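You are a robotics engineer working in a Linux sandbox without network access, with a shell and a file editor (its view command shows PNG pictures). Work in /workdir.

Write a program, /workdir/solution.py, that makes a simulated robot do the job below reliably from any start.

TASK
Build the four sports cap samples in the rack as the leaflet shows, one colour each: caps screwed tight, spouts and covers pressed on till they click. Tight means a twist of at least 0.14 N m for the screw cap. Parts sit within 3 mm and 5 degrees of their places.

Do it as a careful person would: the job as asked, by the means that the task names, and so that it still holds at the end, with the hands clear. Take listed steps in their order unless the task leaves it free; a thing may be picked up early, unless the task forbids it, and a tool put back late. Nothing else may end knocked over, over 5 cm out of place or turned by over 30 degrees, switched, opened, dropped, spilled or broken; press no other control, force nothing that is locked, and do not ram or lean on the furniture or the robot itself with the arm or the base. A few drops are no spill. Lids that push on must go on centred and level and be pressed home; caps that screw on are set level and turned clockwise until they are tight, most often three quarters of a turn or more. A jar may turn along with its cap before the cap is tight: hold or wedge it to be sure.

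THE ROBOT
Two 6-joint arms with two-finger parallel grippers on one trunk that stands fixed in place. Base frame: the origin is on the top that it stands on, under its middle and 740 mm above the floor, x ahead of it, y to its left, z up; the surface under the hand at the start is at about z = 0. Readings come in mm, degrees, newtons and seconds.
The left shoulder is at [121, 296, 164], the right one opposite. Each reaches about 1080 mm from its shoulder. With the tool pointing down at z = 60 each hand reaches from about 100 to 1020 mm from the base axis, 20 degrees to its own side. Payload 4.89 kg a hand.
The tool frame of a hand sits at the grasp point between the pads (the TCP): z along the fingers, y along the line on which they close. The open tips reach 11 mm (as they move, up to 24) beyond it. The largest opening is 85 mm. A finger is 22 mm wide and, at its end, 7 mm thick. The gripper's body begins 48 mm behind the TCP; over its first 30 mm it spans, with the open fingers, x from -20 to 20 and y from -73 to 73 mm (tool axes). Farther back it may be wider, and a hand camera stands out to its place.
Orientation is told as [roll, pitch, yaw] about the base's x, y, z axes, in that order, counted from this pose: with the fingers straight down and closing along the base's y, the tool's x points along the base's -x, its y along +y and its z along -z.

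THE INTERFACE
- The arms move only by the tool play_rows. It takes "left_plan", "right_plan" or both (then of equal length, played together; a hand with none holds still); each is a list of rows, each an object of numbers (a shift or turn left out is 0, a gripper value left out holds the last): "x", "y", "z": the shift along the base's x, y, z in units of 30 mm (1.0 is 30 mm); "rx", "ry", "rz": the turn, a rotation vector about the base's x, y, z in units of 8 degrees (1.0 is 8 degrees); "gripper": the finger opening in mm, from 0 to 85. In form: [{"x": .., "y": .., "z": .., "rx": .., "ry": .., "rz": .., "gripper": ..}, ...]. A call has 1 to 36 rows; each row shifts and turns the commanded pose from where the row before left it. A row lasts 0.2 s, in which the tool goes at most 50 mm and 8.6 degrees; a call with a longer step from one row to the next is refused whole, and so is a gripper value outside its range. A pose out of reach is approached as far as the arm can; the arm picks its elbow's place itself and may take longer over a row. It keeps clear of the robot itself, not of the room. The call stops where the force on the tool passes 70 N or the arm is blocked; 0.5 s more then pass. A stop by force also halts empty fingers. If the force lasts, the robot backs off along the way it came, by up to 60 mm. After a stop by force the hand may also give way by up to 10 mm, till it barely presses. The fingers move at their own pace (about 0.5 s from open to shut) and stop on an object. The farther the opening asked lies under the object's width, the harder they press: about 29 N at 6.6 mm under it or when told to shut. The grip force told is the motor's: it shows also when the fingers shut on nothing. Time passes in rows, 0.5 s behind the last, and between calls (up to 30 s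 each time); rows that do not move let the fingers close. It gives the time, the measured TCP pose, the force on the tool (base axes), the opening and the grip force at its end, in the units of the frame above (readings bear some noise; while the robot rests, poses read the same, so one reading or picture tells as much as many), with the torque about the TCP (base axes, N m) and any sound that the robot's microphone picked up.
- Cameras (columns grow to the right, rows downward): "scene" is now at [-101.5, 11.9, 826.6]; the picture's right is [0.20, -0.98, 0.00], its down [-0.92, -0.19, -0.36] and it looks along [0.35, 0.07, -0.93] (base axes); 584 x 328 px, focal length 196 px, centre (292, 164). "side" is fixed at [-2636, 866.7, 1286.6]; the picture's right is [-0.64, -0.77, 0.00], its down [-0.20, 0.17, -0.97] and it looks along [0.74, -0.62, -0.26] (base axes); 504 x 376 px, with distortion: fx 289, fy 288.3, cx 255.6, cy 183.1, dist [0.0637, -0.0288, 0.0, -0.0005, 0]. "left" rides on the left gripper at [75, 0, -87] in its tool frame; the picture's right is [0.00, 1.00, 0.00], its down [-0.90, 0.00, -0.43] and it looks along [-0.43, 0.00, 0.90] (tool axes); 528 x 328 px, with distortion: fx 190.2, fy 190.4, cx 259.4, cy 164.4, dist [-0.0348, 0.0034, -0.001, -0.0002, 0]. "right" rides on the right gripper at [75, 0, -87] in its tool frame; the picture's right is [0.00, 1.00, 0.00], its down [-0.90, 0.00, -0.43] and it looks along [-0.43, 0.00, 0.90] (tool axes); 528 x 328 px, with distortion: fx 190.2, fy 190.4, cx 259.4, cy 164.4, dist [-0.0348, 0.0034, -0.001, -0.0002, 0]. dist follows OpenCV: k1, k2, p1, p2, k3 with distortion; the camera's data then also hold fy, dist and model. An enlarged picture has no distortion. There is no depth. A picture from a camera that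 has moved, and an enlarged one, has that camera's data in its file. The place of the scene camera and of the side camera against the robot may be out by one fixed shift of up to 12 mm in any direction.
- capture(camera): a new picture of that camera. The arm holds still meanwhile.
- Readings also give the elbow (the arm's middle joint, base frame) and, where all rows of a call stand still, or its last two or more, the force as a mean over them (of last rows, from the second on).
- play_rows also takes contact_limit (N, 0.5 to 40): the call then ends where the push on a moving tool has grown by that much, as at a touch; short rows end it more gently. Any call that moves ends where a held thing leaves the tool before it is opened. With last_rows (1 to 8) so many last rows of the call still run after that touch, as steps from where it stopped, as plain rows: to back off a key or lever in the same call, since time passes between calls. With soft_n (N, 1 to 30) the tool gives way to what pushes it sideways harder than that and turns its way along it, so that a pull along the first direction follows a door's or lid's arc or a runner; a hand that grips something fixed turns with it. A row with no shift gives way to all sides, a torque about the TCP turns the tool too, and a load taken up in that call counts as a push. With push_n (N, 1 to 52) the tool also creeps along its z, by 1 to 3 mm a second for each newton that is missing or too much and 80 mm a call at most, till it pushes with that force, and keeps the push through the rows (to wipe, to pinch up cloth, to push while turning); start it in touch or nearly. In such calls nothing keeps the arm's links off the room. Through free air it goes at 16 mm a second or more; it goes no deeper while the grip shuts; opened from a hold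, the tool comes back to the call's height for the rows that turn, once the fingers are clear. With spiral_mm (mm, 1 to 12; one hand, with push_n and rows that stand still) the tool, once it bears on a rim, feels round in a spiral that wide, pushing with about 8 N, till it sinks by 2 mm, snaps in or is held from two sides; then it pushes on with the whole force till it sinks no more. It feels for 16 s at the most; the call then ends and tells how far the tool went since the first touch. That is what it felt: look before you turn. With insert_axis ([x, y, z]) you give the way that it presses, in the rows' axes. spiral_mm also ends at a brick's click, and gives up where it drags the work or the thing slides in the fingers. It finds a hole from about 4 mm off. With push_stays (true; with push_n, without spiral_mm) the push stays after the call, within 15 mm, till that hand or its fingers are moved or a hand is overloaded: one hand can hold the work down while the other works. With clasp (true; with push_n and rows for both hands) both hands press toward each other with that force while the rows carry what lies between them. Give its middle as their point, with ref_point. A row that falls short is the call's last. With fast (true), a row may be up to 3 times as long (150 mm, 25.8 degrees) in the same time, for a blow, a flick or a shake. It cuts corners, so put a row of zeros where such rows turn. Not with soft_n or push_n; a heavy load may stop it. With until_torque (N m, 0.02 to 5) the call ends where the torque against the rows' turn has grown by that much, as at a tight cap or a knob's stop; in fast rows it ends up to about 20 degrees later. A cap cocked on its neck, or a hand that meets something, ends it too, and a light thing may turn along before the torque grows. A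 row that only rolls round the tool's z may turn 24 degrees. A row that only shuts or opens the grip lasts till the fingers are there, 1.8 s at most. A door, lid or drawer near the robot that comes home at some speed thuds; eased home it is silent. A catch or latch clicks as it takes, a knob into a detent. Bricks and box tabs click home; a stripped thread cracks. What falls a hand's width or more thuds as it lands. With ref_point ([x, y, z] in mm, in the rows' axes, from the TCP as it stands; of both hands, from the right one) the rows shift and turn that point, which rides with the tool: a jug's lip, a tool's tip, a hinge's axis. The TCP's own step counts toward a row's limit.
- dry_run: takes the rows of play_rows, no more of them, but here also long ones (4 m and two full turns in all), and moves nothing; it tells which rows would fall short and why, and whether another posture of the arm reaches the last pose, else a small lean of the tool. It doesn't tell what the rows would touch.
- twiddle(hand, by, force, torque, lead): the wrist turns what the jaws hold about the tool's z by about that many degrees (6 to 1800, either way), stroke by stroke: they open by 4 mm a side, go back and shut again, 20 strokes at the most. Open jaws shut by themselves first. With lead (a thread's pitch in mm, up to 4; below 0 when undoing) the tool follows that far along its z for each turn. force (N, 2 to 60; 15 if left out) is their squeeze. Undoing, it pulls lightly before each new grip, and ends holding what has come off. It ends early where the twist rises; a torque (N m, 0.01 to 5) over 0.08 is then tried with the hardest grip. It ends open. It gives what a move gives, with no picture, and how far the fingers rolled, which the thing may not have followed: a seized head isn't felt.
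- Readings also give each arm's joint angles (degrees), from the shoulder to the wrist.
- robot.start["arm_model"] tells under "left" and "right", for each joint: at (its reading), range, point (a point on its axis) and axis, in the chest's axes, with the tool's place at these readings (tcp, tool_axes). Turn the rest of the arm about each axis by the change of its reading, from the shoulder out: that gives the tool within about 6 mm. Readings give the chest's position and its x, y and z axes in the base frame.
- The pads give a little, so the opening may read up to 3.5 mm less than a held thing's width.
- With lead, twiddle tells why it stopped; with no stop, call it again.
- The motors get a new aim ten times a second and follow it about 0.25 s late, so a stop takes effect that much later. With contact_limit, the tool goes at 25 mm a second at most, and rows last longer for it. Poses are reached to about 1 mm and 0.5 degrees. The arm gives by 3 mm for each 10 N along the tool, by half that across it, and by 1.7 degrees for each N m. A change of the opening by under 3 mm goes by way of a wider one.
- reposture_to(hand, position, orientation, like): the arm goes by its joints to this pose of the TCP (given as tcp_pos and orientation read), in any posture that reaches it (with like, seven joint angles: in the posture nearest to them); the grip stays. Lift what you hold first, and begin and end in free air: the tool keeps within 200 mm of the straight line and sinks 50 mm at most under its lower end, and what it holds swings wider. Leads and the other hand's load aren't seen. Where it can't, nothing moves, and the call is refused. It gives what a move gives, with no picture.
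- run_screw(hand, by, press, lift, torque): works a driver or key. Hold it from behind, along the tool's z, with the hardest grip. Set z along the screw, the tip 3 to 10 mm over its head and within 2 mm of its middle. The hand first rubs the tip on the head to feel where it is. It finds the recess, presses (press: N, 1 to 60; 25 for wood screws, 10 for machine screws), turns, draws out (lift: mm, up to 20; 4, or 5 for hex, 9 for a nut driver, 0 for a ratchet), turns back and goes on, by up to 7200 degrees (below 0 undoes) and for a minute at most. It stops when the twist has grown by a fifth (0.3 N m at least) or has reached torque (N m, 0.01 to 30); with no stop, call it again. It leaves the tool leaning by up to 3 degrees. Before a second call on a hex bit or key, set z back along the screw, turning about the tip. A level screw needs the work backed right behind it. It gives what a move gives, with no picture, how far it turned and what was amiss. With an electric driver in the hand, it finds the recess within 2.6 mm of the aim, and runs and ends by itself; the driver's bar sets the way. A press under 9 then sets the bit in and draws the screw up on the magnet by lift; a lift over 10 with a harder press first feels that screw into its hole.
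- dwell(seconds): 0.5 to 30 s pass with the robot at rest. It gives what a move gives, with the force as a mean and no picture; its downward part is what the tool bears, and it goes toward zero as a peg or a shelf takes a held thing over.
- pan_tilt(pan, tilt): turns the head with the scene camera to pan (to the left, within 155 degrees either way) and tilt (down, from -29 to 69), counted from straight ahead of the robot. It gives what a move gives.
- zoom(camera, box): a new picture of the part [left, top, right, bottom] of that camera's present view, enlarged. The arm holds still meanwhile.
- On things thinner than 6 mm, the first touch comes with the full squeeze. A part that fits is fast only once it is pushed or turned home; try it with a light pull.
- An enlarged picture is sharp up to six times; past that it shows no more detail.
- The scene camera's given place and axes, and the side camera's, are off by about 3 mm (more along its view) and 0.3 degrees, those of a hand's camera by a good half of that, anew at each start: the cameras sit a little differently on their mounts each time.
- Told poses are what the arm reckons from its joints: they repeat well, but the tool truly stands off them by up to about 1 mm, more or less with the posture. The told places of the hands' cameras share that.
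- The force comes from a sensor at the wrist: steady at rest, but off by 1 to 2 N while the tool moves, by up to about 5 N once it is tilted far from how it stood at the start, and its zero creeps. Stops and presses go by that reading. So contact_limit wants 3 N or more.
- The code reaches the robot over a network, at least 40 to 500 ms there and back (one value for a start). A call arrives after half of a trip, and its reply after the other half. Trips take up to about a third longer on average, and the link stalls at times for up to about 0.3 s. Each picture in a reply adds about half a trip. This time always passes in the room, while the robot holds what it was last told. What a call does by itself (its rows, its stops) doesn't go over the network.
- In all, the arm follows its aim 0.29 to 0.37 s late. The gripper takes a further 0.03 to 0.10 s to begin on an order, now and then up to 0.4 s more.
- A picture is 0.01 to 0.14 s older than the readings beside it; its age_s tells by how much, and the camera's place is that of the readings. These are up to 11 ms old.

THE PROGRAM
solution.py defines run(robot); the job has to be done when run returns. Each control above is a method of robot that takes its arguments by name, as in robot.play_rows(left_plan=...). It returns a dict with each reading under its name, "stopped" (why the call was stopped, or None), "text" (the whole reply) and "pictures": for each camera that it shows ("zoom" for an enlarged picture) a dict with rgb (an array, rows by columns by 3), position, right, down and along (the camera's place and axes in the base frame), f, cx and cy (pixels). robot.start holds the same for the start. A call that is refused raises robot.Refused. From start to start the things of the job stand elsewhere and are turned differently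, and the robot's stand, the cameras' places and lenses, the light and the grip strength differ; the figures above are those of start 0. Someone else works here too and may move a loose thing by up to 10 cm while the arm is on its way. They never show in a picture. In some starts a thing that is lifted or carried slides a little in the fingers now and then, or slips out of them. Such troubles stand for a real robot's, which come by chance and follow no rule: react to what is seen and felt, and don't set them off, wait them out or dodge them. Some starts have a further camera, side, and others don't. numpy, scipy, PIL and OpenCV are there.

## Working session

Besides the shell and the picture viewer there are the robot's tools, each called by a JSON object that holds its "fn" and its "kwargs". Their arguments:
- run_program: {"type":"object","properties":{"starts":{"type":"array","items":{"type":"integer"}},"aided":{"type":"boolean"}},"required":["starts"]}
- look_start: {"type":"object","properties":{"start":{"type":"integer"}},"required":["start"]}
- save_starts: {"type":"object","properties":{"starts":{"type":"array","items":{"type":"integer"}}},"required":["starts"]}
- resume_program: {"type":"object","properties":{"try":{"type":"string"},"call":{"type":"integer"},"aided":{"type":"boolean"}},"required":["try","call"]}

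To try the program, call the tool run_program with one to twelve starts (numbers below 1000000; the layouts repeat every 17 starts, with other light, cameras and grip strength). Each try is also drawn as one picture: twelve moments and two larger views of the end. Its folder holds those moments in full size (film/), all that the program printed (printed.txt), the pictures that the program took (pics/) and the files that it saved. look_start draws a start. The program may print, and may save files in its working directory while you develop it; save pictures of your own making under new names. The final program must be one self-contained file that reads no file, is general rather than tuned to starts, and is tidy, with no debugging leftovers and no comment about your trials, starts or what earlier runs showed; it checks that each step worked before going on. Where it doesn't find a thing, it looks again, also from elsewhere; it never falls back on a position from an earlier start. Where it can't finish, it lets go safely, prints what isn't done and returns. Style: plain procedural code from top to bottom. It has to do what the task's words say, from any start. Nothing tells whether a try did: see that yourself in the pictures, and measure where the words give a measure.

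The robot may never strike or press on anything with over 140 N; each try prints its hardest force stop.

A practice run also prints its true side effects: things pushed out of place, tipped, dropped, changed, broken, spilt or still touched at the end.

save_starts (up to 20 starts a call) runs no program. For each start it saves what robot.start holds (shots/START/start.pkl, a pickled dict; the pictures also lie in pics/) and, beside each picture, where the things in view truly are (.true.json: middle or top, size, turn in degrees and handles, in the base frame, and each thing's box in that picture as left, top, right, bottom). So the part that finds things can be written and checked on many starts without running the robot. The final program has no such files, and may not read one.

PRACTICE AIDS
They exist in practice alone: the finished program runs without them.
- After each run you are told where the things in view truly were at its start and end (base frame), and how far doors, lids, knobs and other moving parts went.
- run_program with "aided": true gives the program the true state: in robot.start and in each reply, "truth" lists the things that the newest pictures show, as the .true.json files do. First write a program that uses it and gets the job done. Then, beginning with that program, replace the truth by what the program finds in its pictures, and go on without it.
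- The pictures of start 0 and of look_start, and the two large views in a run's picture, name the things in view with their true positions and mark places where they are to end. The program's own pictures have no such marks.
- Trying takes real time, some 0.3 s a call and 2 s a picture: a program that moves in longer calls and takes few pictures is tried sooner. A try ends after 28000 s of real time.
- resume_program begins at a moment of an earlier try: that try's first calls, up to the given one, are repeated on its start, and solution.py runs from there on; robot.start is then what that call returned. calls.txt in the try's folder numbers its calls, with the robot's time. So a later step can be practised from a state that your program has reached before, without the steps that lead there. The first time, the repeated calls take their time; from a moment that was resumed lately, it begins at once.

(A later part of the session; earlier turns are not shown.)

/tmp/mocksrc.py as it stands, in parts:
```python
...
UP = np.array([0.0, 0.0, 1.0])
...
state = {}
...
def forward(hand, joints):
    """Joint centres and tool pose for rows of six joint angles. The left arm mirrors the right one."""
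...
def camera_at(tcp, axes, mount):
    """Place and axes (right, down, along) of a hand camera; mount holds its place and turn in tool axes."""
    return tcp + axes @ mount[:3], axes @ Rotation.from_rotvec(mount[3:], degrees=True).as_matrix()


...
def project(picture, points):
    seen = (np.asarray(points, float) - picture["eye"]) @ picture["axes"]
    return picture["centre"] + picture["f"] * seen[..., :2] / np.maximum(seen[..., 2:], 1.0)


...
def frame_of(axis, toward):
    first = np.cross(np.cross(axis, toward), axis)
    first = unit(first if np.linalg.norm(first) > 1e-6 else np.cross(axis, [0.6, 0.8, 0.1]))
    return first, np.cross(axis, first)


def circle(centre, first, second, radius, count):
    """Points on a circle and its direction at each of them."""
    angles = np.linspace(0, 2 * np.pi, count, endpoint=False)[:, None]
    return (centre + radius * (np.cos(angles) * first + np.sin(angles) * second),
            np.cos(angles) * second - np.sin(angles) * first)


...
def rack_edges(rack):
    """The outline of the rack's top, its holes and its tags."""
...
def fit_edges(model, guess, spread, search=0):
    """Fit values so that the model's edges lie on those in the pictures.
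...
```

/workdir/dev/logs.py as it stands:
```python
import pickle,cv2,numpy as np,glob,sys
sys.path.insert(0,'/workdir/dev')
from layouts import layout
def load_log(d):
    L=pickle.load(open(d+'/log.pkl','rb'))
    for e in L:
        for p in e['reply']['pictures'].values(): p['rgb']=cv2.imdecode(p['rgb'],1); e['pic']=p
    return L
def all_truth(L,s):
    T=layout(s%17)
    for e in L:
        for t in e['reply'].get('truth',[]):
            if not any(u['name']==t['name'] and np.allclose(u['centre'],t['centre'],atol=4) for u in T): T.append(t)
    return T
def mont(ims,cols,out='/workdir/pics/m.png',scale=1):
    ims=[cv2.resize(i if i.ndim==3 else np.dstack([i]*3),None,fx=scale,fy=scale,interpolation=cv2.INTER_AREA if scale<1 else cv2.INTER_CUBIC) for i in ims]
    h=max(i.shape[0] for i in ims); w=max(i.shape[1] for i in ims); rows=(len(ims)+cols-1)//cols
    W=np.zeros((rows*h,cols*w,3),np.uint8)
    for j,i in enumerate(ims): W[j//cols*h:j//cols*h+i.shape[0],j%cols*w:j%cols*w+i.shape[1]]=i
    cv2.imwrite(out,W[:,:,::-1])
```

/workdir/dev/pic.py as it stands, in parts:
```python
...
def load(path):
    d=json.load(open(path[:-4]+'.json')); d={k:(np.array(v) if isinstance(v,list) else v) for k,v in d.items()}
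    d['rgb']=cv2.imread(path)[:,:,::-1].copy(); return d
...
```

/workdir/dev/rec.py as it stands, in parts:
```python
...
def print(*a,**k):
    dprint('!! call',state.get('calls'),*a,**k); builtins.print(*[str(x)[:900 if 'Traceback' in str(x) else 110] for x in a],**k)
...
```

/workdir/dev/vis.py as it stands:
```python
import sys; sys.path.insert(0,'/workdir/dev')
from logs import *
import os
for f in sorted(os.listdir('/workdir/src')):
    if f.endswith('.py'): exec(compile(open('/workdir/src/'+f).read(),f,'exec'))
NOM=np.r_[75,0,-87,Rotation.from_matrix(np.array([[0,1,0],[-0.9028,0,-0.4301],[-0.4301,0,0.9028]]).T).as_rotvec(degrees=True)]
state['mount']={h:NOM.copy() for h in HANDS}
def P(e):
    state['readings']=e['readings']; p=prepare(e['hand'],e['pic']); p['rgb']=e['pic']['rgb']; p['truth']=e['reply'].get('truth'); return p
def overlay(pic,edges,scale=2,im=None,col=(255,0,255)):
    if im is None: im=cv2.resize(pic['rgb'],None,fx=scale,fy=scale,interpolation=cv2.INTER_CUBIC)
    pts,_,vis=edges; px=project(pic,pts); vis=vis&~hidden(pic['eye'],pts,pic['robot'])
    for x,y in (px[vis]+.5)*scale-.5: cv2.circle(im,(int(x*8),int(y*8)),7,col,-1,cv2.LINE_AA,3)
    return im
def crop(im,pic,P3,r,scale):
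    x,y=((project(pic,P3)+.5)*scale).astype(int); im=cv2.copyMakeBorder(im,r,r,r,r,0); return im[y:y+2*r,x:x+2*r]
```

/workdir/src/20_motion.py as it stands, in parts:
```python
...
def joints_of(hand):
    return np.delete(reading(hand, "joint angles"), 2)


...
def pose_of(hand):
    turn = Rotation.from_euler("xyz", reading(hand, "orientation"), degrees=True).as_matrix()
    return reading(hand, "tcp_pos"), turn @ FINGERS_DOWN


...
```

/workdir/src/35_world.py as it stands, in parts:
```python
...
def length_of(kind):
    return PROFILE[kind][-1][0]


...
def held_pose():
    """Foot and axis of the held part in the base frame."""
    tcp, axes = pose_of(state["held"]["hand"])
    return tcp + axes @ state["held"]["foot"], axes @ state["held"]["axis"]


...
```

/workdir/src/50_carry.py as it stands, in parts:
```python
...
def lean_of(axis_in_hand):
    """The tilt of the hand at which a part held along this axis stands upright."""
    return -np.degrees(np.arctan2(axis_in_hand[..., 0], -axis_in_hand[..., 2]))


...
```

View /workdir/pics/m.png

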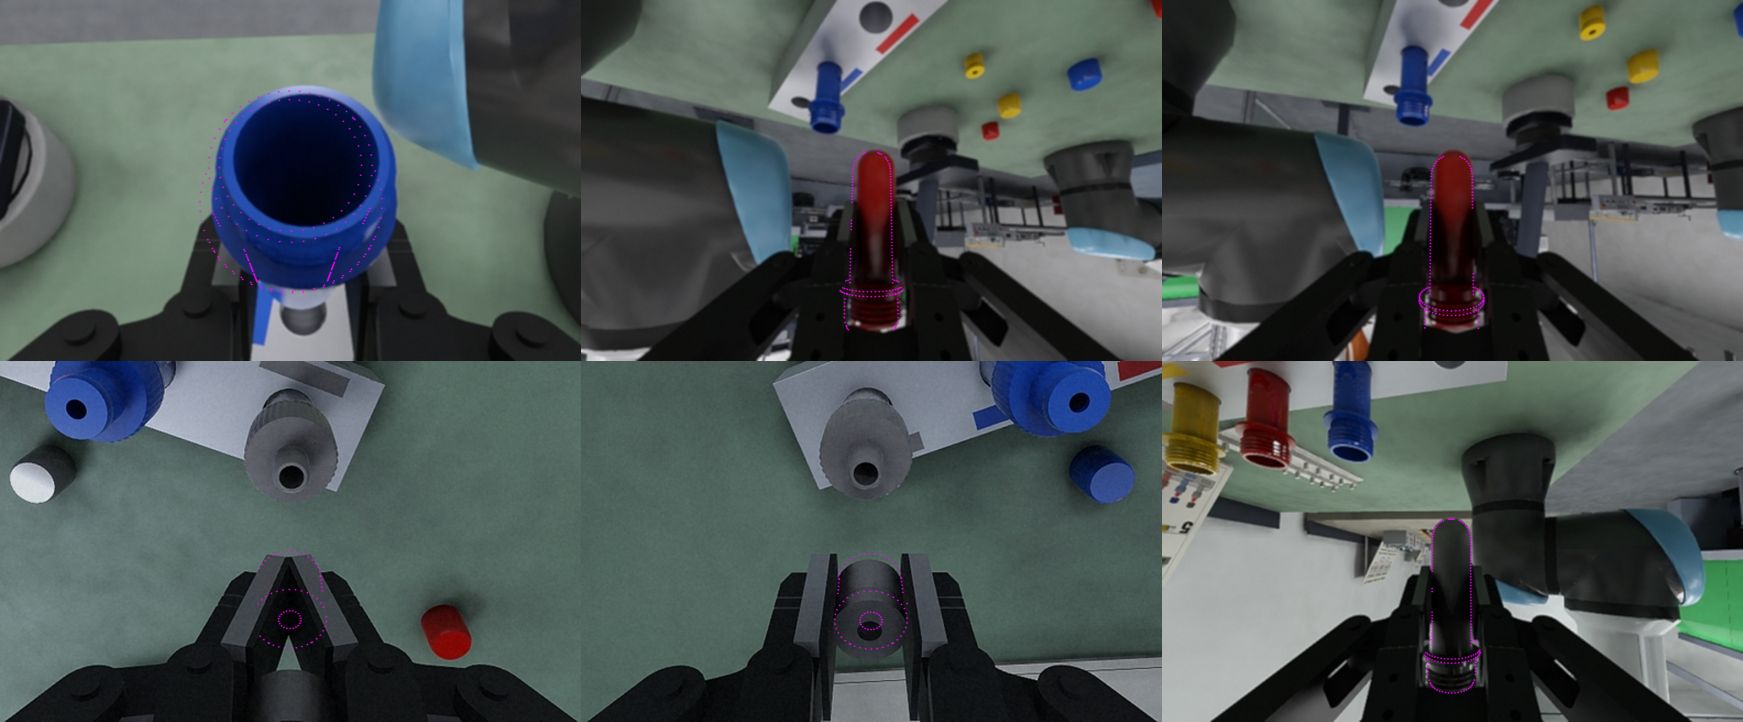

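```bash
cd /workdir && export OMP_NUM_THREADS=1 OPENBLAS_NUM_THREADS=1 && cat > dev/t_slides.py <<'E'
from vis import *
import sys,glob
NM={'cap':'screw cap','spout':'spout','cover':'dust cover','preform':'preform'}
for d in sorted(glob.glob('/workdir/runs/'+sys.argv[1]+'_*')):
    L=pickle.load(open(d+'/log.pkl','rb')); out=[]; prev=None
    for e in L:
        if e['tag'][2]=='mount' and prev=='locate':
            st=e['state']; state.update(st); state['readings']=e['readings']; h=st['held']; tcp,ax=pose_of(e['hand']); k=h['kind']
            foot,axis=held_pose(); mid=foot+length_of(k)/2*axis
            tr=[t for t in (e['reply'].get('truth') or []) if t['name']==NM[k] and np.linalg.norm(t['centre']-mid)<30]
            if not tr: out.append(k[:2]+'?')
            else:
                v=(np.array(tr[0]['centre'])-mid)@ax
                if np.linalg.norm(v)>1.9 or tr[0]['tilt']>1 or k=='preform': out.append(f"{k[:2]}{round(float(lean_of(h['axis']))) if k=='preform' else ''}({v[0]:.1f},{v[1]:.1f},{v[2]:.1f})t{tr[0]['tilt']}")
        prev=e['tag'][2]
    print(d[-3:],' '.join(out))
E
cd dev && python3 t_slides.py 028; grep -h "calibrate" ../runs/028_*/dev.txt | sed 's/.*calibrate/cal/' | tr '\n' ';'
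```

```text
102 pr-50(2.7,0.2,-0.8)t1 pr45(1.5,0.3,2.1)t1 pr50(2.2,-0.0,2.1)t1 pr50(1.6,-0.0,1.2)t1 pr50(2.2,-0.5,2.2)t1 ca(2.6,-0.1,-0.3)t1 ca(2.3,-0.3,-0.1)t1 ca(2.6,-0.2,-0.5)t1 ca(1.5,-0.1,-0.8)t2 ca(3.3,-0.0,-1.1)t2 ca(2.1,-0.2,0.0)t0 ca(2.5,-0.1,-0.4)t2 ca(2.5,-0.3,-0.4)t1 ca(2.9,-0.3,-0.1)t1
104 pr50(0.2,-0.4,0.3)t1 pr50(0.1,0.3,1.4)t0 pr50(-0.0,-0.1,0.2)t0 pr50(-0.3,-0.2,0.7)t0 sp? sp(0.0,0.0,-4.7)t0
105 pr50(-0.2,0.2,1.9)t0 pr50(-1.1,0.2,0.7)t1 pr50(0.5,-0.5,1.0)t0 pr50(0.2,0.6,0.9)t1
106 pr50(-0.3,-0.2,0.5)t0 pr60(-0.5,-0.5,0.2)t0 pr50(-0.4,0.2,0.6)t0 pr50(0.4,0.1,0.4)t1 ca(-0.5,-0.5,-0.8)t2
107 pr50(0.2,-0.4,0.8)t0 pr50(0.4,-0.2,0.7)t0 pr50(-0.3,-0.4,0.5)t0 pr50(0.6,-0.1,0.6)t0 co?
108 pr50(0.2,-0.3,0.8)t0 pr60(-1.0,0.1,1.5)t0 pr50(-0.5,-0.5,1.1)t0 pr50(-0.6,-0.2,1.0)t0 ca(1.3,0.3,-0.6)t2 co?
109 pr50(-0.2,0.2,0.3)t1 pr60(-0.2,0.6,0.4)t0 pr50(-0.1,0.8,0.4)t1 pr60(-0.1,0.6,1.0)t1
110 pr50(-0.0,0.8,1.3)t0 pr50(-0.3,0.0,0.5)t1 pr50(0.6,-0.1,-0.4)t1 pr-50(-1.3,0.1,1.0)t0
111 pr-50(-0.6,0.1,1.3)t1 pr50(0.4,-0.4,1.4)t0 pr50(0.4,-0.5,0.5)t0 pr50(-0.4,0.2,0.9)t0 ca(0.2,-0.2,-0.8)t2
112 pr50(-0.9,0.4,0.9)t0 pr50(0.1,0.6,1.0)t0 pr50(-0.2,0.0,0.2)t0 pr50(0.1,0.4,0.3)t1 ca(0.2,0.2,-3.9)t0
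113 pr50(0.2,-0.2,0.9)t0 pr50(0.2,0.0,0.9)t0 pr50(0.2,0.3,0.2)t1 pr50(-0.0,0.2,1.0)t0
118 pr-50(-1.3,0.2,1.0)t0 pr50(-0.3,-0.1,0.4)t0 pr50(0.1,0.4,1.0)t0 pr50(-0.2,-0.7,0.8)t0 co?
cal left 3 [-0.66 -1.    0.81 -0.01 -0.33 -0.06];cal left 3 [ 0.11 -1.83  1.09 -0.26 -0.05  0.04];cal left 3 [ 1.02 -0.05 -0.44 -0.33 -0.26  0.01];cal right 3 [ 0.35 -1.87 -2.41 -0.02  0.2   0.13];cal left 3 [ 1.63 -0.76 -2.93 -0.12  0.04 -0.23];cal left 3 [ 2.83 -0.83 -1.22  0.01 -0.19 -0.02];cal left 3 [-0.3   2.97  0.66 -0.11 -0.11 -0.09];cal right 3 [ 0.89 -2.22 -3.79 -0.3   0.17  0.2 ];cal left 3 [ 1.29 -2.22 -0.22 -0.48 -0.26  0.11];cal left 3 [-2.38 -0.19  1.69 -0.24 -0.15  0.  ];cal right 3 [ 0.17 -1.83 -3.19 -0.09 -0.07  0.05];cal left 3 [ 0.82 -0.6   0.86  0.01 -0.15  0.02];cal left 3 [ 0.98 -0.28 -0.12 -0.04 -0.1   0.06];cal right 3 [-0.2  -0.7   0.85 -0.   -0.09  0.02];cal left 3 [ 3.2  -0.77  1.84 -0.4  -0.18 -0.05];cal right 3 [ 2.12 -0.53  0.21 -0.29 -0.11  0.02];cal left 3 [ 1.42 -1.06 -0.24 -0.33 -0.22 -0.  ];
```

```bash
cd /workdir && for s in 113 108; do echo "#### $s"; awk '/== .* cap/{p=1} /== .* spout/{p=0} p' runs/028_start$s/dev.txt | sed -E 's/  part [^w]*width/ w/; s/ +/ /g; s/e torque grew by the amount as//; s/stopped//' | cut -c1-190 | grep -v '^$'; done
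```

```text
#### 113
== blue cap 278.0 w 33.3 held [ 0.3 0. -0.4 0. ] 0.95 2 rack [-0.2 0.8 -0.2] 1.0 sample [ 0.8 -0.1 -0.2] 0.87 foot 89.4  [ 0.4 -0.7 1.8] 
 wedge [-3.9 -2.8 8.8] 155 j6 168.6 -> [-6. -2.5 10.8] j6 18.3 h 88.1 
 wedge [-5.6 -2.6 10. ] 190 j6 18.2 -> [-2.4 -1.6 6.6] j6 -167.1 h 86.2 
 wedge [-7.6 0.2 9.5] 150 j6 -17.2 -> [-1.7 1.2 3.2] j6 -167.3 h 85.4 
 wedge [-6.9 0. 9.1] 335 j6 168.0 -> [-1. -1.8 0.8] j6 28.0 h 85.9 the torque grew by the amount
 wedge [-7.5 -0.1 9. ] 195 j6 27.7 -> [-2.9 -1.6 0.7] j6 25.2 h 86.0 the torque grew by the amount rack [ 0.2 -0.1 0.1] 0.73 sample [-1.2 0. -0.6] 0.84
== red cap 373.9 w 32.6 held [ 0.3 -0. -0.5 -0. ] 0.94 2 rack [ 0.4 -0.3 -0.1] 0.9 sample [ 0.2 0.4 -0.3] 0.76 foot 89.4  [-0.4 -0.3 1.3] 
 wedge [-3.4 0.2 8.4] 335 j6 167.2 -> [-2.5 -0.6 8.8] j6 -162.4 h 86.6 
 wedge [-5.3 0. 9.9] 335 j6 167.0 -> [-1.4 -2. -0.2] j6 -132.0 h 84.5 the torque grew by the amount
 wedge [-5.5 -1. 9.8] 335 j6 168.2 -> [-2.2 -2.2 0.9] j6 166.8 h 85.7 the torque grew by the amount rack [ 0.3 -0.4 -0.2] 0.73 sample [-0.2 0.2 -1.2] 0.85
== yellow cap 461.7 w 0.0
!! call 203 yellow cap: the fingers did not get it
!! call 206 yellow cap: it is not where it was
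!! call 221 yellow cap: the rack is not where it was
calibrate right 3 [ 2.12 -0.53 0.21 -0.29 -0.11 0.02]
 w 33.6 held [-0.1 0.3 -0.1 0.1] 0.89 2 rack [0. 0.3 0. ] 0.97 sample [ 0. 0.2 -0.3] 0.87 foot 89.2  [-0.3 -0.4 1. ] 
 wedge [-2.9 -1.2 6.6] 335 j6 -168.3 -> [-4.5 -0.9 4.3] j6 161.7 h 86.0 
 wedge [-4. -0.9 6. ] 335 j6 -168.1 -> [-1.8 -1.4 0.5] j6 129.3 h 84.0 : the torque grew by the amoun
 wedge [-4.3 -2.4 6.4] 340 j6 -170.7 -> [-0.6 0.1 0.3] j6 -168.9 h 85.1 the torque grew by the amount rack [ 0.7 -0. 0.1] 0.85 sample [-0.6 0.3 -0.9] 0.79
== grey cap 742.8 w 33.6 held [ 0.5 -0.1 -0.3 -0.2] 0.92 2 rack [-0.2 0. 0.2] 0.89 sample [ 0.1 -4.4 0.1] 0.83 foot 98.3  [ 0.3 0. -0.7] 
!! call 310 grey cap: it did not go over the neck
 held [-0. -0. -0.1 -0. ] 0.92 2 rack [-0. -0.3 -0.3] 1.0 sample [ 0.6 -3. -0.1] 0.8 foot 89.5  [ 0.8 -0.3 0.8] 
 wedge [-5.1 -1.1 9.2] 35 j6 167.6 -> [-6.5 0.3 7. ] j6 137.8 h 88.9 
 wedge [-4.2 0.7 9.1] 40 j6 167.6 -> [-3.9 0.9 6.4] j6 132.0 h 88.9 
 wedge [-4.4 -1.3 9. ] 35 j6 166.4 -> [-5.6 -2.5 9. ] j6 137.0 h 89.4 
 wedge [-5.1 -0.4 9.3] 35 j6 166.8 -> [-5.2 -1.8 7.3] j6 136.8 h 89.9 
 wedge [-7.9 -0.9 9.6] 35 j6 166.7 -> [-6.4 0.5 10.2] j6 137.1 h 91.1 
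 wedge [-8.6 -0.5 10. ] 35 j6 166.7 -> [-6.8 -0.2 5.9] j6 137.4 h 91.9 
 wedge [-8.5 -1.4 9.1] 35 j6 166.6 -> [-5.9 0.5 6.2] j6 136.8 h 92.9 
 wedge [-7.3 -0.8 8.8] 35 j6 166.5 -> [-7.2 0.7 6.4] j6 136.6 h 94.7 
 wedge [-8.6 -0.8 10. ] 35 j6 166.6 -> [-7. 0.8 6.7] j6 137.3 h 96.8 
!! call 375 grey cap: it did not get tight
 rack [ 3.4 -0.8 -0.2] 0.69 sample [ 0.3 -0.2 1.9] 0.83 foot 88.1  [ 0.2 -0.8 1. ] 
 wedge [-5.3 -1.3 9.1] 45 j6 167.4 -> [-5.3 -0.3 7.5] j6 125.6 h 87.7 
 wedge [-5.5 -1. 8.9] 45 j6 170.2 -> [-5.5 0.9 6.8] j6 128.8 h 87.3 
 wedge [-4.5 0.1 6.3] 45 j6 168.4 -> [-5.3 0.1 6.7] j6 126.8 h 86.7 
 wedge [-7.9 -0.3 6.9] 40 j6 166.0 -> [-5.6 -1.6 6.1] j6 130.7 h 86.8 
 wedge [-8.6 -0.1 10.5] 45 j6 170.5 -> [-5.8 0.8 7.3] j6 128.6 h 87.4 
 wedge [-9.2 0.5 9.5] 45 j6 168.4 -> [-3.8 1.7 5.9] j6 126.6 h 88.9 
 wedge [-6.4 -1.3 9.5] 40 j6 166.0 -> [-7.9 0.9 9.8] j6 130.6 h 91.1 
 wedge [-8.7 -1. 10.1] 45 j6 170.4 -> [-5.3 0.7 6.5] j6 128.6 h 92.6 
 wedge [-9.8 0.5 10.2] 45 j6 168.4 -> [-1.6 -1.8 0.4] j6 139.5 h 94.8 the torque grew by the amount 
!! call 442 grey cap: it did not get tight
 rack [ 3. -0.5 0. ] 0.74 sample [-0.3 0.2 -0.5] 0.87 foot 84.8 [-0.7 -0.4 4.5] 
 wedge [-5.5 -1.7 5.8] 50 j6 167.3 -> [-2.8 -1.3 0.6] j6 165.1 h 85.2 the torque grew by the amount 
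 wedge [-6.3 0.4 8.9] 50 j6 170.6 -> [-1.7 -2. 0.6] j6 168.5 h 85.2 the torque grew by the amount rack [ 0.4 -0.4 -0.3] 0.69 sample [-0.3 0.4 -0.6] 0.85
#### 108
== red cap 333.3 w 32.6 held [ 0. 0.5 -0.1 -0.7] 0.86 2 rack [ 1.8 -0.2 -0.1] 0.84 sample [ 1.1 0.1 -0.2] 0.87 foot 88.9  [-0.6 0.2 1. ] 
 wedge [0.2 6.8 5.7] 340 j6 -170.5 -> [1.3 2.7 4.8] j6 165.8 h 86.2 
 wedge [-0.9 -4. 4.7] 335 j6 -166.1 -> [-1.8 -2.8 0.7] j6 164.3 h 84.3 
 wedge [0.9 3.7 4. ] 335 j6 -169.0 -> [-0.8 1.2 0.6] j6 -152.2 h 86.2 the torque grew by the amount
 wedge [-0.8 -3.8 4.9] 320 j6 -149.1 -> [ 0.8 -2.4 1. ] j6 -146.3 h 86.1 the torque grew by the amount rack [ 0.3 0.4 -0. ] 0.6 sample [-0.5 0.2 -0.8] 0.75
== blue cap 432.0 w 33.3 held [ 0.4 -0.5 -0.1 -1. ] 0.79 2 rack [-0.1 -0.2 -0.1] 0.95 sample [-0.4 -0.2 -0.2] 0.83 foot 89.5  [-0.1 0.3 1. ] 
 wedge [1.1 7.3 5.2] 330 j6 -164.2 -> [4.3 5.2 3.9] j6 165.8 h 86.3 
 wedge [1.4 2.2 6.2] 335 j6 -169.3 -> [2.4 2.8 2.1] j6 160.9 h 84.2 
 wedge [1.7 2.6 6.7] 335 j6 -168.9 -> [0.7 1.8 1. ] j6 -158.6 h 86.8 the torque grew by the amount
 wedge [0.9 1.1 5.2] 325 j6 -158.8 -> [0.5 3.1 0.8] j6 -149.2 h 86.7 the torque grew by the amount
 wedge [2.3 3.2 4.9] 315 j6 -150.0 -> [0.3 1.7 1. ] j6 -147.0 h 86.6 the torque grew by the amount
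 wedge [2. 3. 4.1] 315 j6 -147.3 -> [0.1 2.4 0.4] j6 -145.1 h 86.6 the torque grew by the amount
 wedge [1.3 3.9 3.9] 315 j6 -145.4 -> [-0.3 2. 0.5] j6 -142.7 h 86.6 the torque grew by the amount
 wedge [1.1 5.3 2.6] 310 j6 -143.3 -> [-1.4 1.8 1.2] j6 -135.3 h 86.5 the torque grew by the amount
 wedge [0.3 4.6 4.1] 300 j6 -135.6 -> [-0.8 2.2 -0.3] j6 -132.4 h 86.2 the torque grew by the amount
!! call 227 blue cap: it did not get tight
 rack [-0.5 -2.3 -0.4] 0.64 sample [ 0.7 1.2 -0.8] 0.81 foot 83.8 [0.5 0.5 0.1] 
 wedge [-1.8 -5.2 6.4] 340 j6 -170.1 -> [ 1.2 -1.3 0.7] j6 -150.5 h 83.3 the torque grew by the amount
 wedge [5.3 3.8 4.4] 320 j6 -154.2 -> [0.9 1.6 0.9] j6 -150.4 h 83.2 the torque grew by the amount rack [-0.8 0. 0.2] 0.63 sample [ 0.4 -0.2 -0.8] 0.78
== grey cap 584.4 w 33.3 held [ 1. -1.5 -0.2 -1.1] 0.7 29 rack [ 0.4 -0.1 0. ] 1.0 sample [ 0.3 -0.1 -0.2] 0.81 foot 89.9  [0.3 0. 0.6] 
 wedge [1.2 6.6 6.5] 335 j6 -168.4 -> [1.9 3.8 4.3] j6 161.6 h 87.4 
 wedge [1.4 0.6 6.5] 335 j6 -168.0 -> [2.9 2.3 0.5] j6 161.9 h 85.8 
 wedge [0.8 3.2 7.7] 335 j6 -167.8 -> [-0.5 1.2 0.7] j6 23.6 h 87.5 : the torque grew by the amoun
 wedge [-2.2 0.6 5.1] 145 j6 23.2 -> [-1.3 2. 0.9] j6 25.5 h 87.5 the torque grew by the amount
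 wedge [-2. 0.3 5.6] 140 j6 25.2 -> [-2.4 1.1 0.6] j6 28.0 h 87.6 the torque grew by the amount
 wedge [-1.7 4.1 5.2] 140 j6 27.7 -> [-2.4 2.3 0.5] j6 29.9 h 87.2 the torque grew by the amount
 wedge [-1.2 3.4 5. ] 135 j6 29.7 -> [-0.3 2. 1.3] j6 32.1 h 87.1 the torque grew by the amount
 wedge [-1.8 4.6 4.9] 135 j6 31.5 -> [-1.3 2. 0.9] j6 32.5 h 86.8 the torque grew by the amount
 wedge [-1.1 4. 3.5] 135 j6 32.3 -> [-1.3 1.4 1.2] j6 33.5 h 86.8 the torque grew by the amount
!! call 304 grey cap: it did not get tight
 rack [-0.3 -4. -0.5] 0.86 sample [ 3.7 2.8 -0.3] 0.76 foot 84.6 [-0.5 -1.1 4.8] 
 wedge [2. 3.5 6.8] 335 j6 -167.4 -> [-0.1 1.1 0.7] j6 -151.7 h 84.7 the torque grew by the amount
 wedge [-0.5 3.8 5.1] 320 j6 -152.3 -> [-1. 2.1 1.3] j6 -150.5 h 84.6 the torque grew by the amount rack [ 0.4 0.6 -0.1] 0.68 sample [-0.3 0.4 -0.5] 0.8
== yellow cap 759.9 w 33.6 part [0.3 1. 0. ] 1.0 width 33.6 held [-0. 0.3 -0.2 -0.1] 0.86 2 rack [ 0.3 -0.2 0.2] 0.9 sample [ 0.7 0.4 -0.2] 0.83 foot 89.1  [-0.6 0.3 0.7] 
 wedge [-1.3 -3. 8.4] 315 j6 145.4 -> [-2.2 -3.7 4.2] j6 -166.4 h 85.9 
 wedge [-2.6 -4.1 6.3] 335 j6 163.3 -> [-3.6 -3.2 1.8] j6 -166.5 h 83.9 
 wedge [-2. -1.1 8.9] 335 j6 163.4 -> [ 1.1 -0.4 0.7] j6 16.3 h 86.8 the torque grew by the amount
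 wedge [-3.3 -0.3 5.3] 185 j6 16.3 -> [-0.3 -2.2 0.8] j6 -16.2 h 86.6 the torque grew by the amount 
 wedge [-2. -5.9 6. ] 155 j6 -16.5 -> [ 1.8 -1.9 0.3] j6 -19.5 h 86.8 the torque grew by the amount 
 wedge [-0.4 -3.5 5.9] 150 j6 -19.7 -> [ 1.5 -2.1 0.8] j6 -20.5 h 86.5 the torque grew by the amount 
 wedge [-0.7 -5.8 8.4] 150 j6 -20.7 -> [-0.3 -2.8 0.4] j6 -21.7 h 86.5 the torque grew by the amount 
 wedge [ 1.3 -5.1 5.6] 145 j6 -21.7 -> [ 1.4 -2.3 0.8] j6 -22.7 h 86.4 the torque grew by the amount 
 wedge [-1.3 -4.3 5.4] 145 j6 -22.7 -> [ 0.3 -3.2 1. ] j6 -23.6 h 86.2 the torque grew by the amount rack [-0.6 2.5 0.1] 0.89 sample [ 1.1 -0.5 -0.7] 0.79
```

```bash
cd /workdir/dev && export OMP_NUM_THREADS=1 && cat > t_track.py <<'E'
import pickle,sys,numpy as np
L=pickle.load(open('/workdir/runs/'+sys.argv[1]+'/log.pkl','rb')); last={}
for e in L:
    for t in e['reply'].get('truth') or []:
        if t['name'] in sys.argv[2:]:
            v=np.r_[t['centre'][:2],t['yaw']]
            if t['name'] not in last or np.abs(v-last[t['name']]).max()>3:
                print(e['call'],e['note'],e['tag'][2],t['name'],v,'jL',e['readings']['left_joint angles'][0],'jR',e['readings']['right_joint angles'][0]); last[t['name']]=v
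E
python3 t_track.py 028_start113 "sample rack" "preform cradle" leaflet; python3 - <<'E'
import pickle
L=pickle.load(open('/workdir/runs/028_start113/log.pkl','rb'))
for e in L:
    if 190<e['call']<235: print(e['call'],e['tag'][2],e['hand'],e['readings']['left_joint angles'],e['readings']['right_joint angles'][0],[(t['centre'],t['yaw']) for t in e['reply']['truth'] if t['name']=='sample rack'])
E
sed -n 200,222p ../runs/028_start113/calls.txt | tr '\n' ';'
```

```text
6 None begin sample rack [263. 267.   3.] jL -154.9 jR -19.9
24 None begin preform cradle [341. 458. -56.] jL -33.2 jR -155.0
119 ('blue', 'cap') locate leaflet [655.  87. -87.] jL 44.0 jR -155.0
215 ('yellow', 'cap') calibrate sample rack [304. 279.   0.] jL -154.9 jR 62.7
378 ('grey', 'cap') see_sample sample rack [308. 278.   0.] jL 3.0 jR -154.8
194 see_sample left [3.9, -32.6, 0.0, 139.0, 106.4, 89.9, 167.9] -155.0 [([264.0, 267.0, 21.0], 3.0)]
198 locate left [73.1, 4.3, 0.0, 112.3, 116.3, 89.9, -126.3] -155.0 [([264.0, 267.0, 21.0], 3.0)]
206 locate left [73.2, 4.3, 0.0, 112.5, 116.9, 90.0, -127.1] -155.0 [([264.0, 267.0, 21.0], 3.0)]
209 search left [73.1, -1.0, 0.0, 97.8, 96.8, 89.8, -157.0] -155.0 [([264.0, 267.0, 21.0], 3.0)]
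215 calibrate right [-154.9, -15.0, 0.0, 68.1, 53.0, 90.0, 0.2] 62.7 [([304.0, 279.0, 21.0], 0.0)]
218 calibrate right [-154.9, -15.0, 0.0, 68.1, 53.0, 90.0, 0.2] 62.7 [([304.0, 279.0, 21.0], 0.0)]
221 calibrate right [-154.9, -15.0, 0.0, 68.1, 53.0, 90.0, 0.2] 62.7 [([304.0, 279.0, 21.0], 0.0)]
224 next_step right [-154.9, -15.0, 0.0, 68.1, 53.0, 90.0, 0.2] -19.9 [([304.0, 279.0, 21.0], 0.0)]
227 next_step right [-154.9, -15.0, 0.0, 68.1, 53.0, 90.0, 0.2] 41.5 [([304.0, 279.0, 21.0], 0.0)]
230 next_step right [-154.9, -15.0, 0.0, 68.1, 53.0, 90.0, 0.2] 62.7 [([304.0, 279.0, 21.0], 0.0)]
233 next_step right [-154.9, -15.0, 0.0, 68.1, 53.0, 90.0, 0.2] 54.6 [([304.0, 279.0, 21.0], 0.0)]
200 480.3 s play_rows;201 481.7 s play_rows;202 483.2 s play_rows;203 485.0 s play_rows;204 486.7 s play_rows;205 487.7 s play_rows;206 487.9 s zoom;207 490.4 s play_rows;208 491.4 s play_rows;209 491.6 s zoom;210 501.9 s play_rows;211 505.7 s play_rows;212 513.9 s play_rows;213 520.5 s play_rows;214 521.5 s play_rows;215 521.8 s zoom;216 525.6 s play_rows;217 526.6 s play_rows;218 526.8 s zoom;219 534.4 s play_rows;220 535.5 s play_rows;221 535.7 s zoom;222 542.8 s play_rows;
```

View /workdir/runs/028_start113/film.png

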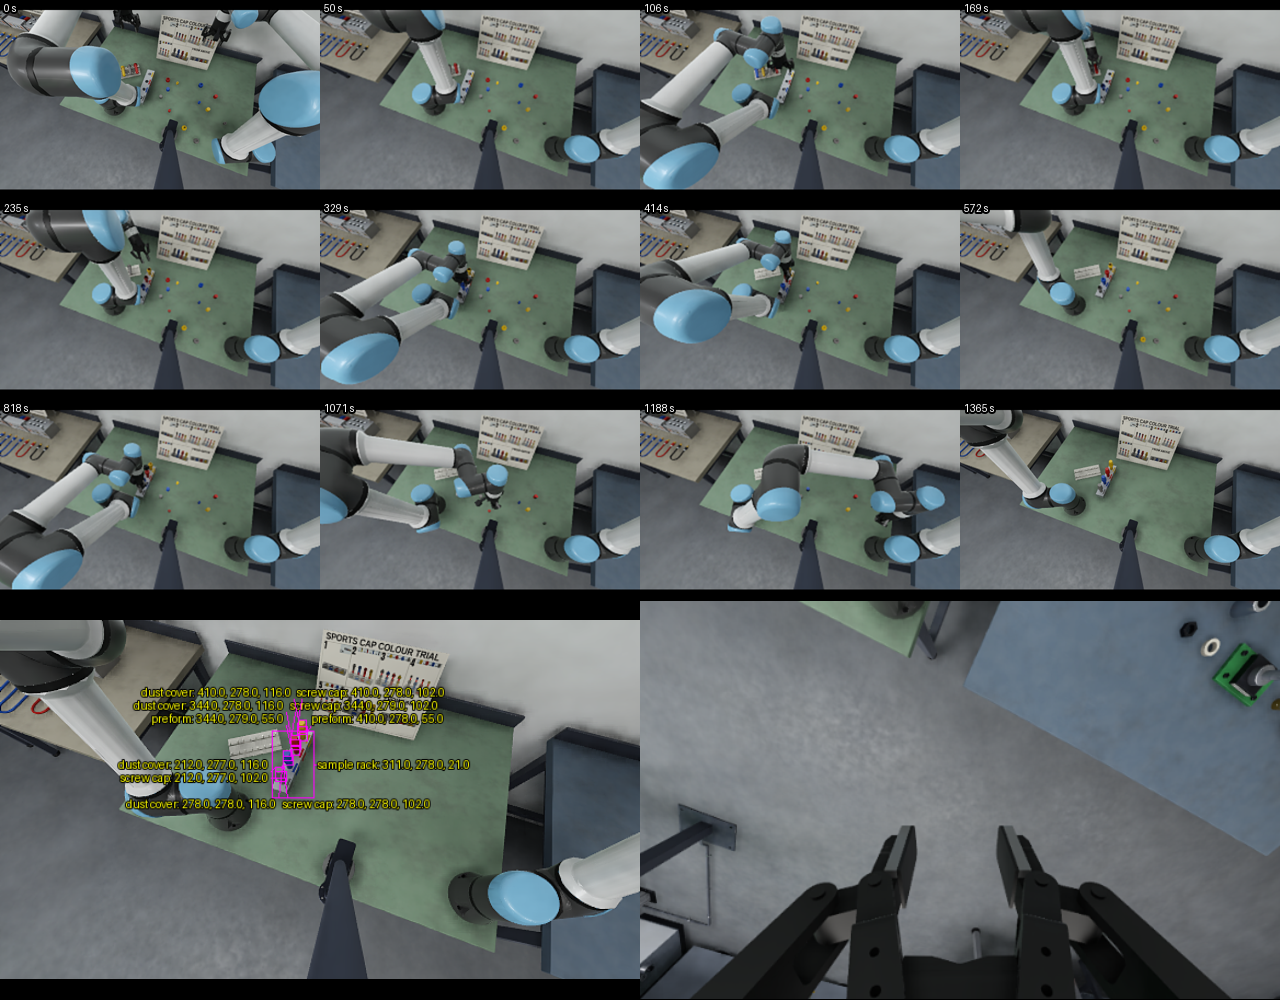

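```bash
cd /workdir && export OMP_NUM_THREADS=1 OPENBLAS_NUM_THREADS=1
cat > dev/t_cal.py <<'E'
from vis import *
L=load_log('/workdir/runs/028_start102'); C=[e for e in L if e['tag'][2]=='calibrate']
state.update(C[0]['state']); ps=[P(e) for e in C]; print(state['rack'],[ (e['readings']['left_tcp_pos'],e['readings']['left_orientation']) for e in C], [(t['centre'],t['yaw']) for t in C[0]['reply']['truth'] if t['name']=='sample rack'])
def model(values):
    seats = [dict(zip(("eye", "axes"), camera_at(*picture["tool"], values[3:]))) for picture in ps]
    return [({**picture, **seat}, *rack_edges(values[:3])) for picture, seat in zip(ps, seats)]
v=np.r_[state['rack'],state['mount']['left']]; v0=v.copy()
for s in (3,0,0,0,0):
    v,met=fit_edges(model,v,(7,7,2,2,2,3,.3,.3,.3),s); print((v-v0).round(2),met)
    if s==0 and 'V' not in dir(): V=v.copy()
ims=[overlay(m[0],m[1:],2) for m in model(v)]
# shoulder overlay
e=[e for e in L if e['call']==90][0]; state.update(e['state']); p=P(e); im=cv2.resize(p['rgb'],None,fx=2,fy=2)
f=forward('left',joints_of('left')); v_=f['v'][0]; a,b=frame_of(v_,UP)
for off,r in ((-60,60),(0,60),(20,60),(50,52),(72,30)):
    im=overlay(p,(*circle(f['shoulder'][0]+off*v_,a,b,r,80),np.ones(80,bool)) ,2,im) if 0 else im
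    px=project(p,circle(f['shoulder'][0]+off*v_,a,b,r,80)[0])
    for x,y in px*2: cv2.circle(im,(int(x),int(y)),2,(255,0,255),-1)
ims.append(im)
mont(ims,2,scale=.8)
E
cd dev && python3 t_cal.py
```

```text
[118.85350109 187.56367169 347.17361505] [([119.2, 187.8, 220.5], [0.1, -0.1, 62.4]), ([119.4, 188.0, 220.4], [-0.2, -0.3, -177.5]), ([119.5, 188.2, 220.3], [-0.1, -0.3, -117.8])] [([118.0, 186.0, 21.0], -13.0)]
[-0.06 -4.82 -0.06 -0.96 -1.1   0.7   0.03 -0.26 -0.04] 0.5805540112776182
[-0.08 -4.82 -0.05 -0.79 -1.01  0.77  0.01 -0.31 -0.05] 0.579502179442218
[-0.09 -4.82 -0.05 -0.66 -1.    0.81 -0.01 -0.33 -0.06] 0.5789950791939196
[-0.1  -4.81 -0.04 -0.54 -0.99  0.86 -0.02 -0.35 -0.06] 0.5799641933407614
[-0.1  -4.81 -0.04 -0.47 -1.    0.88 -0.04 -0.36 -0.07] 0.5809387184461313
```

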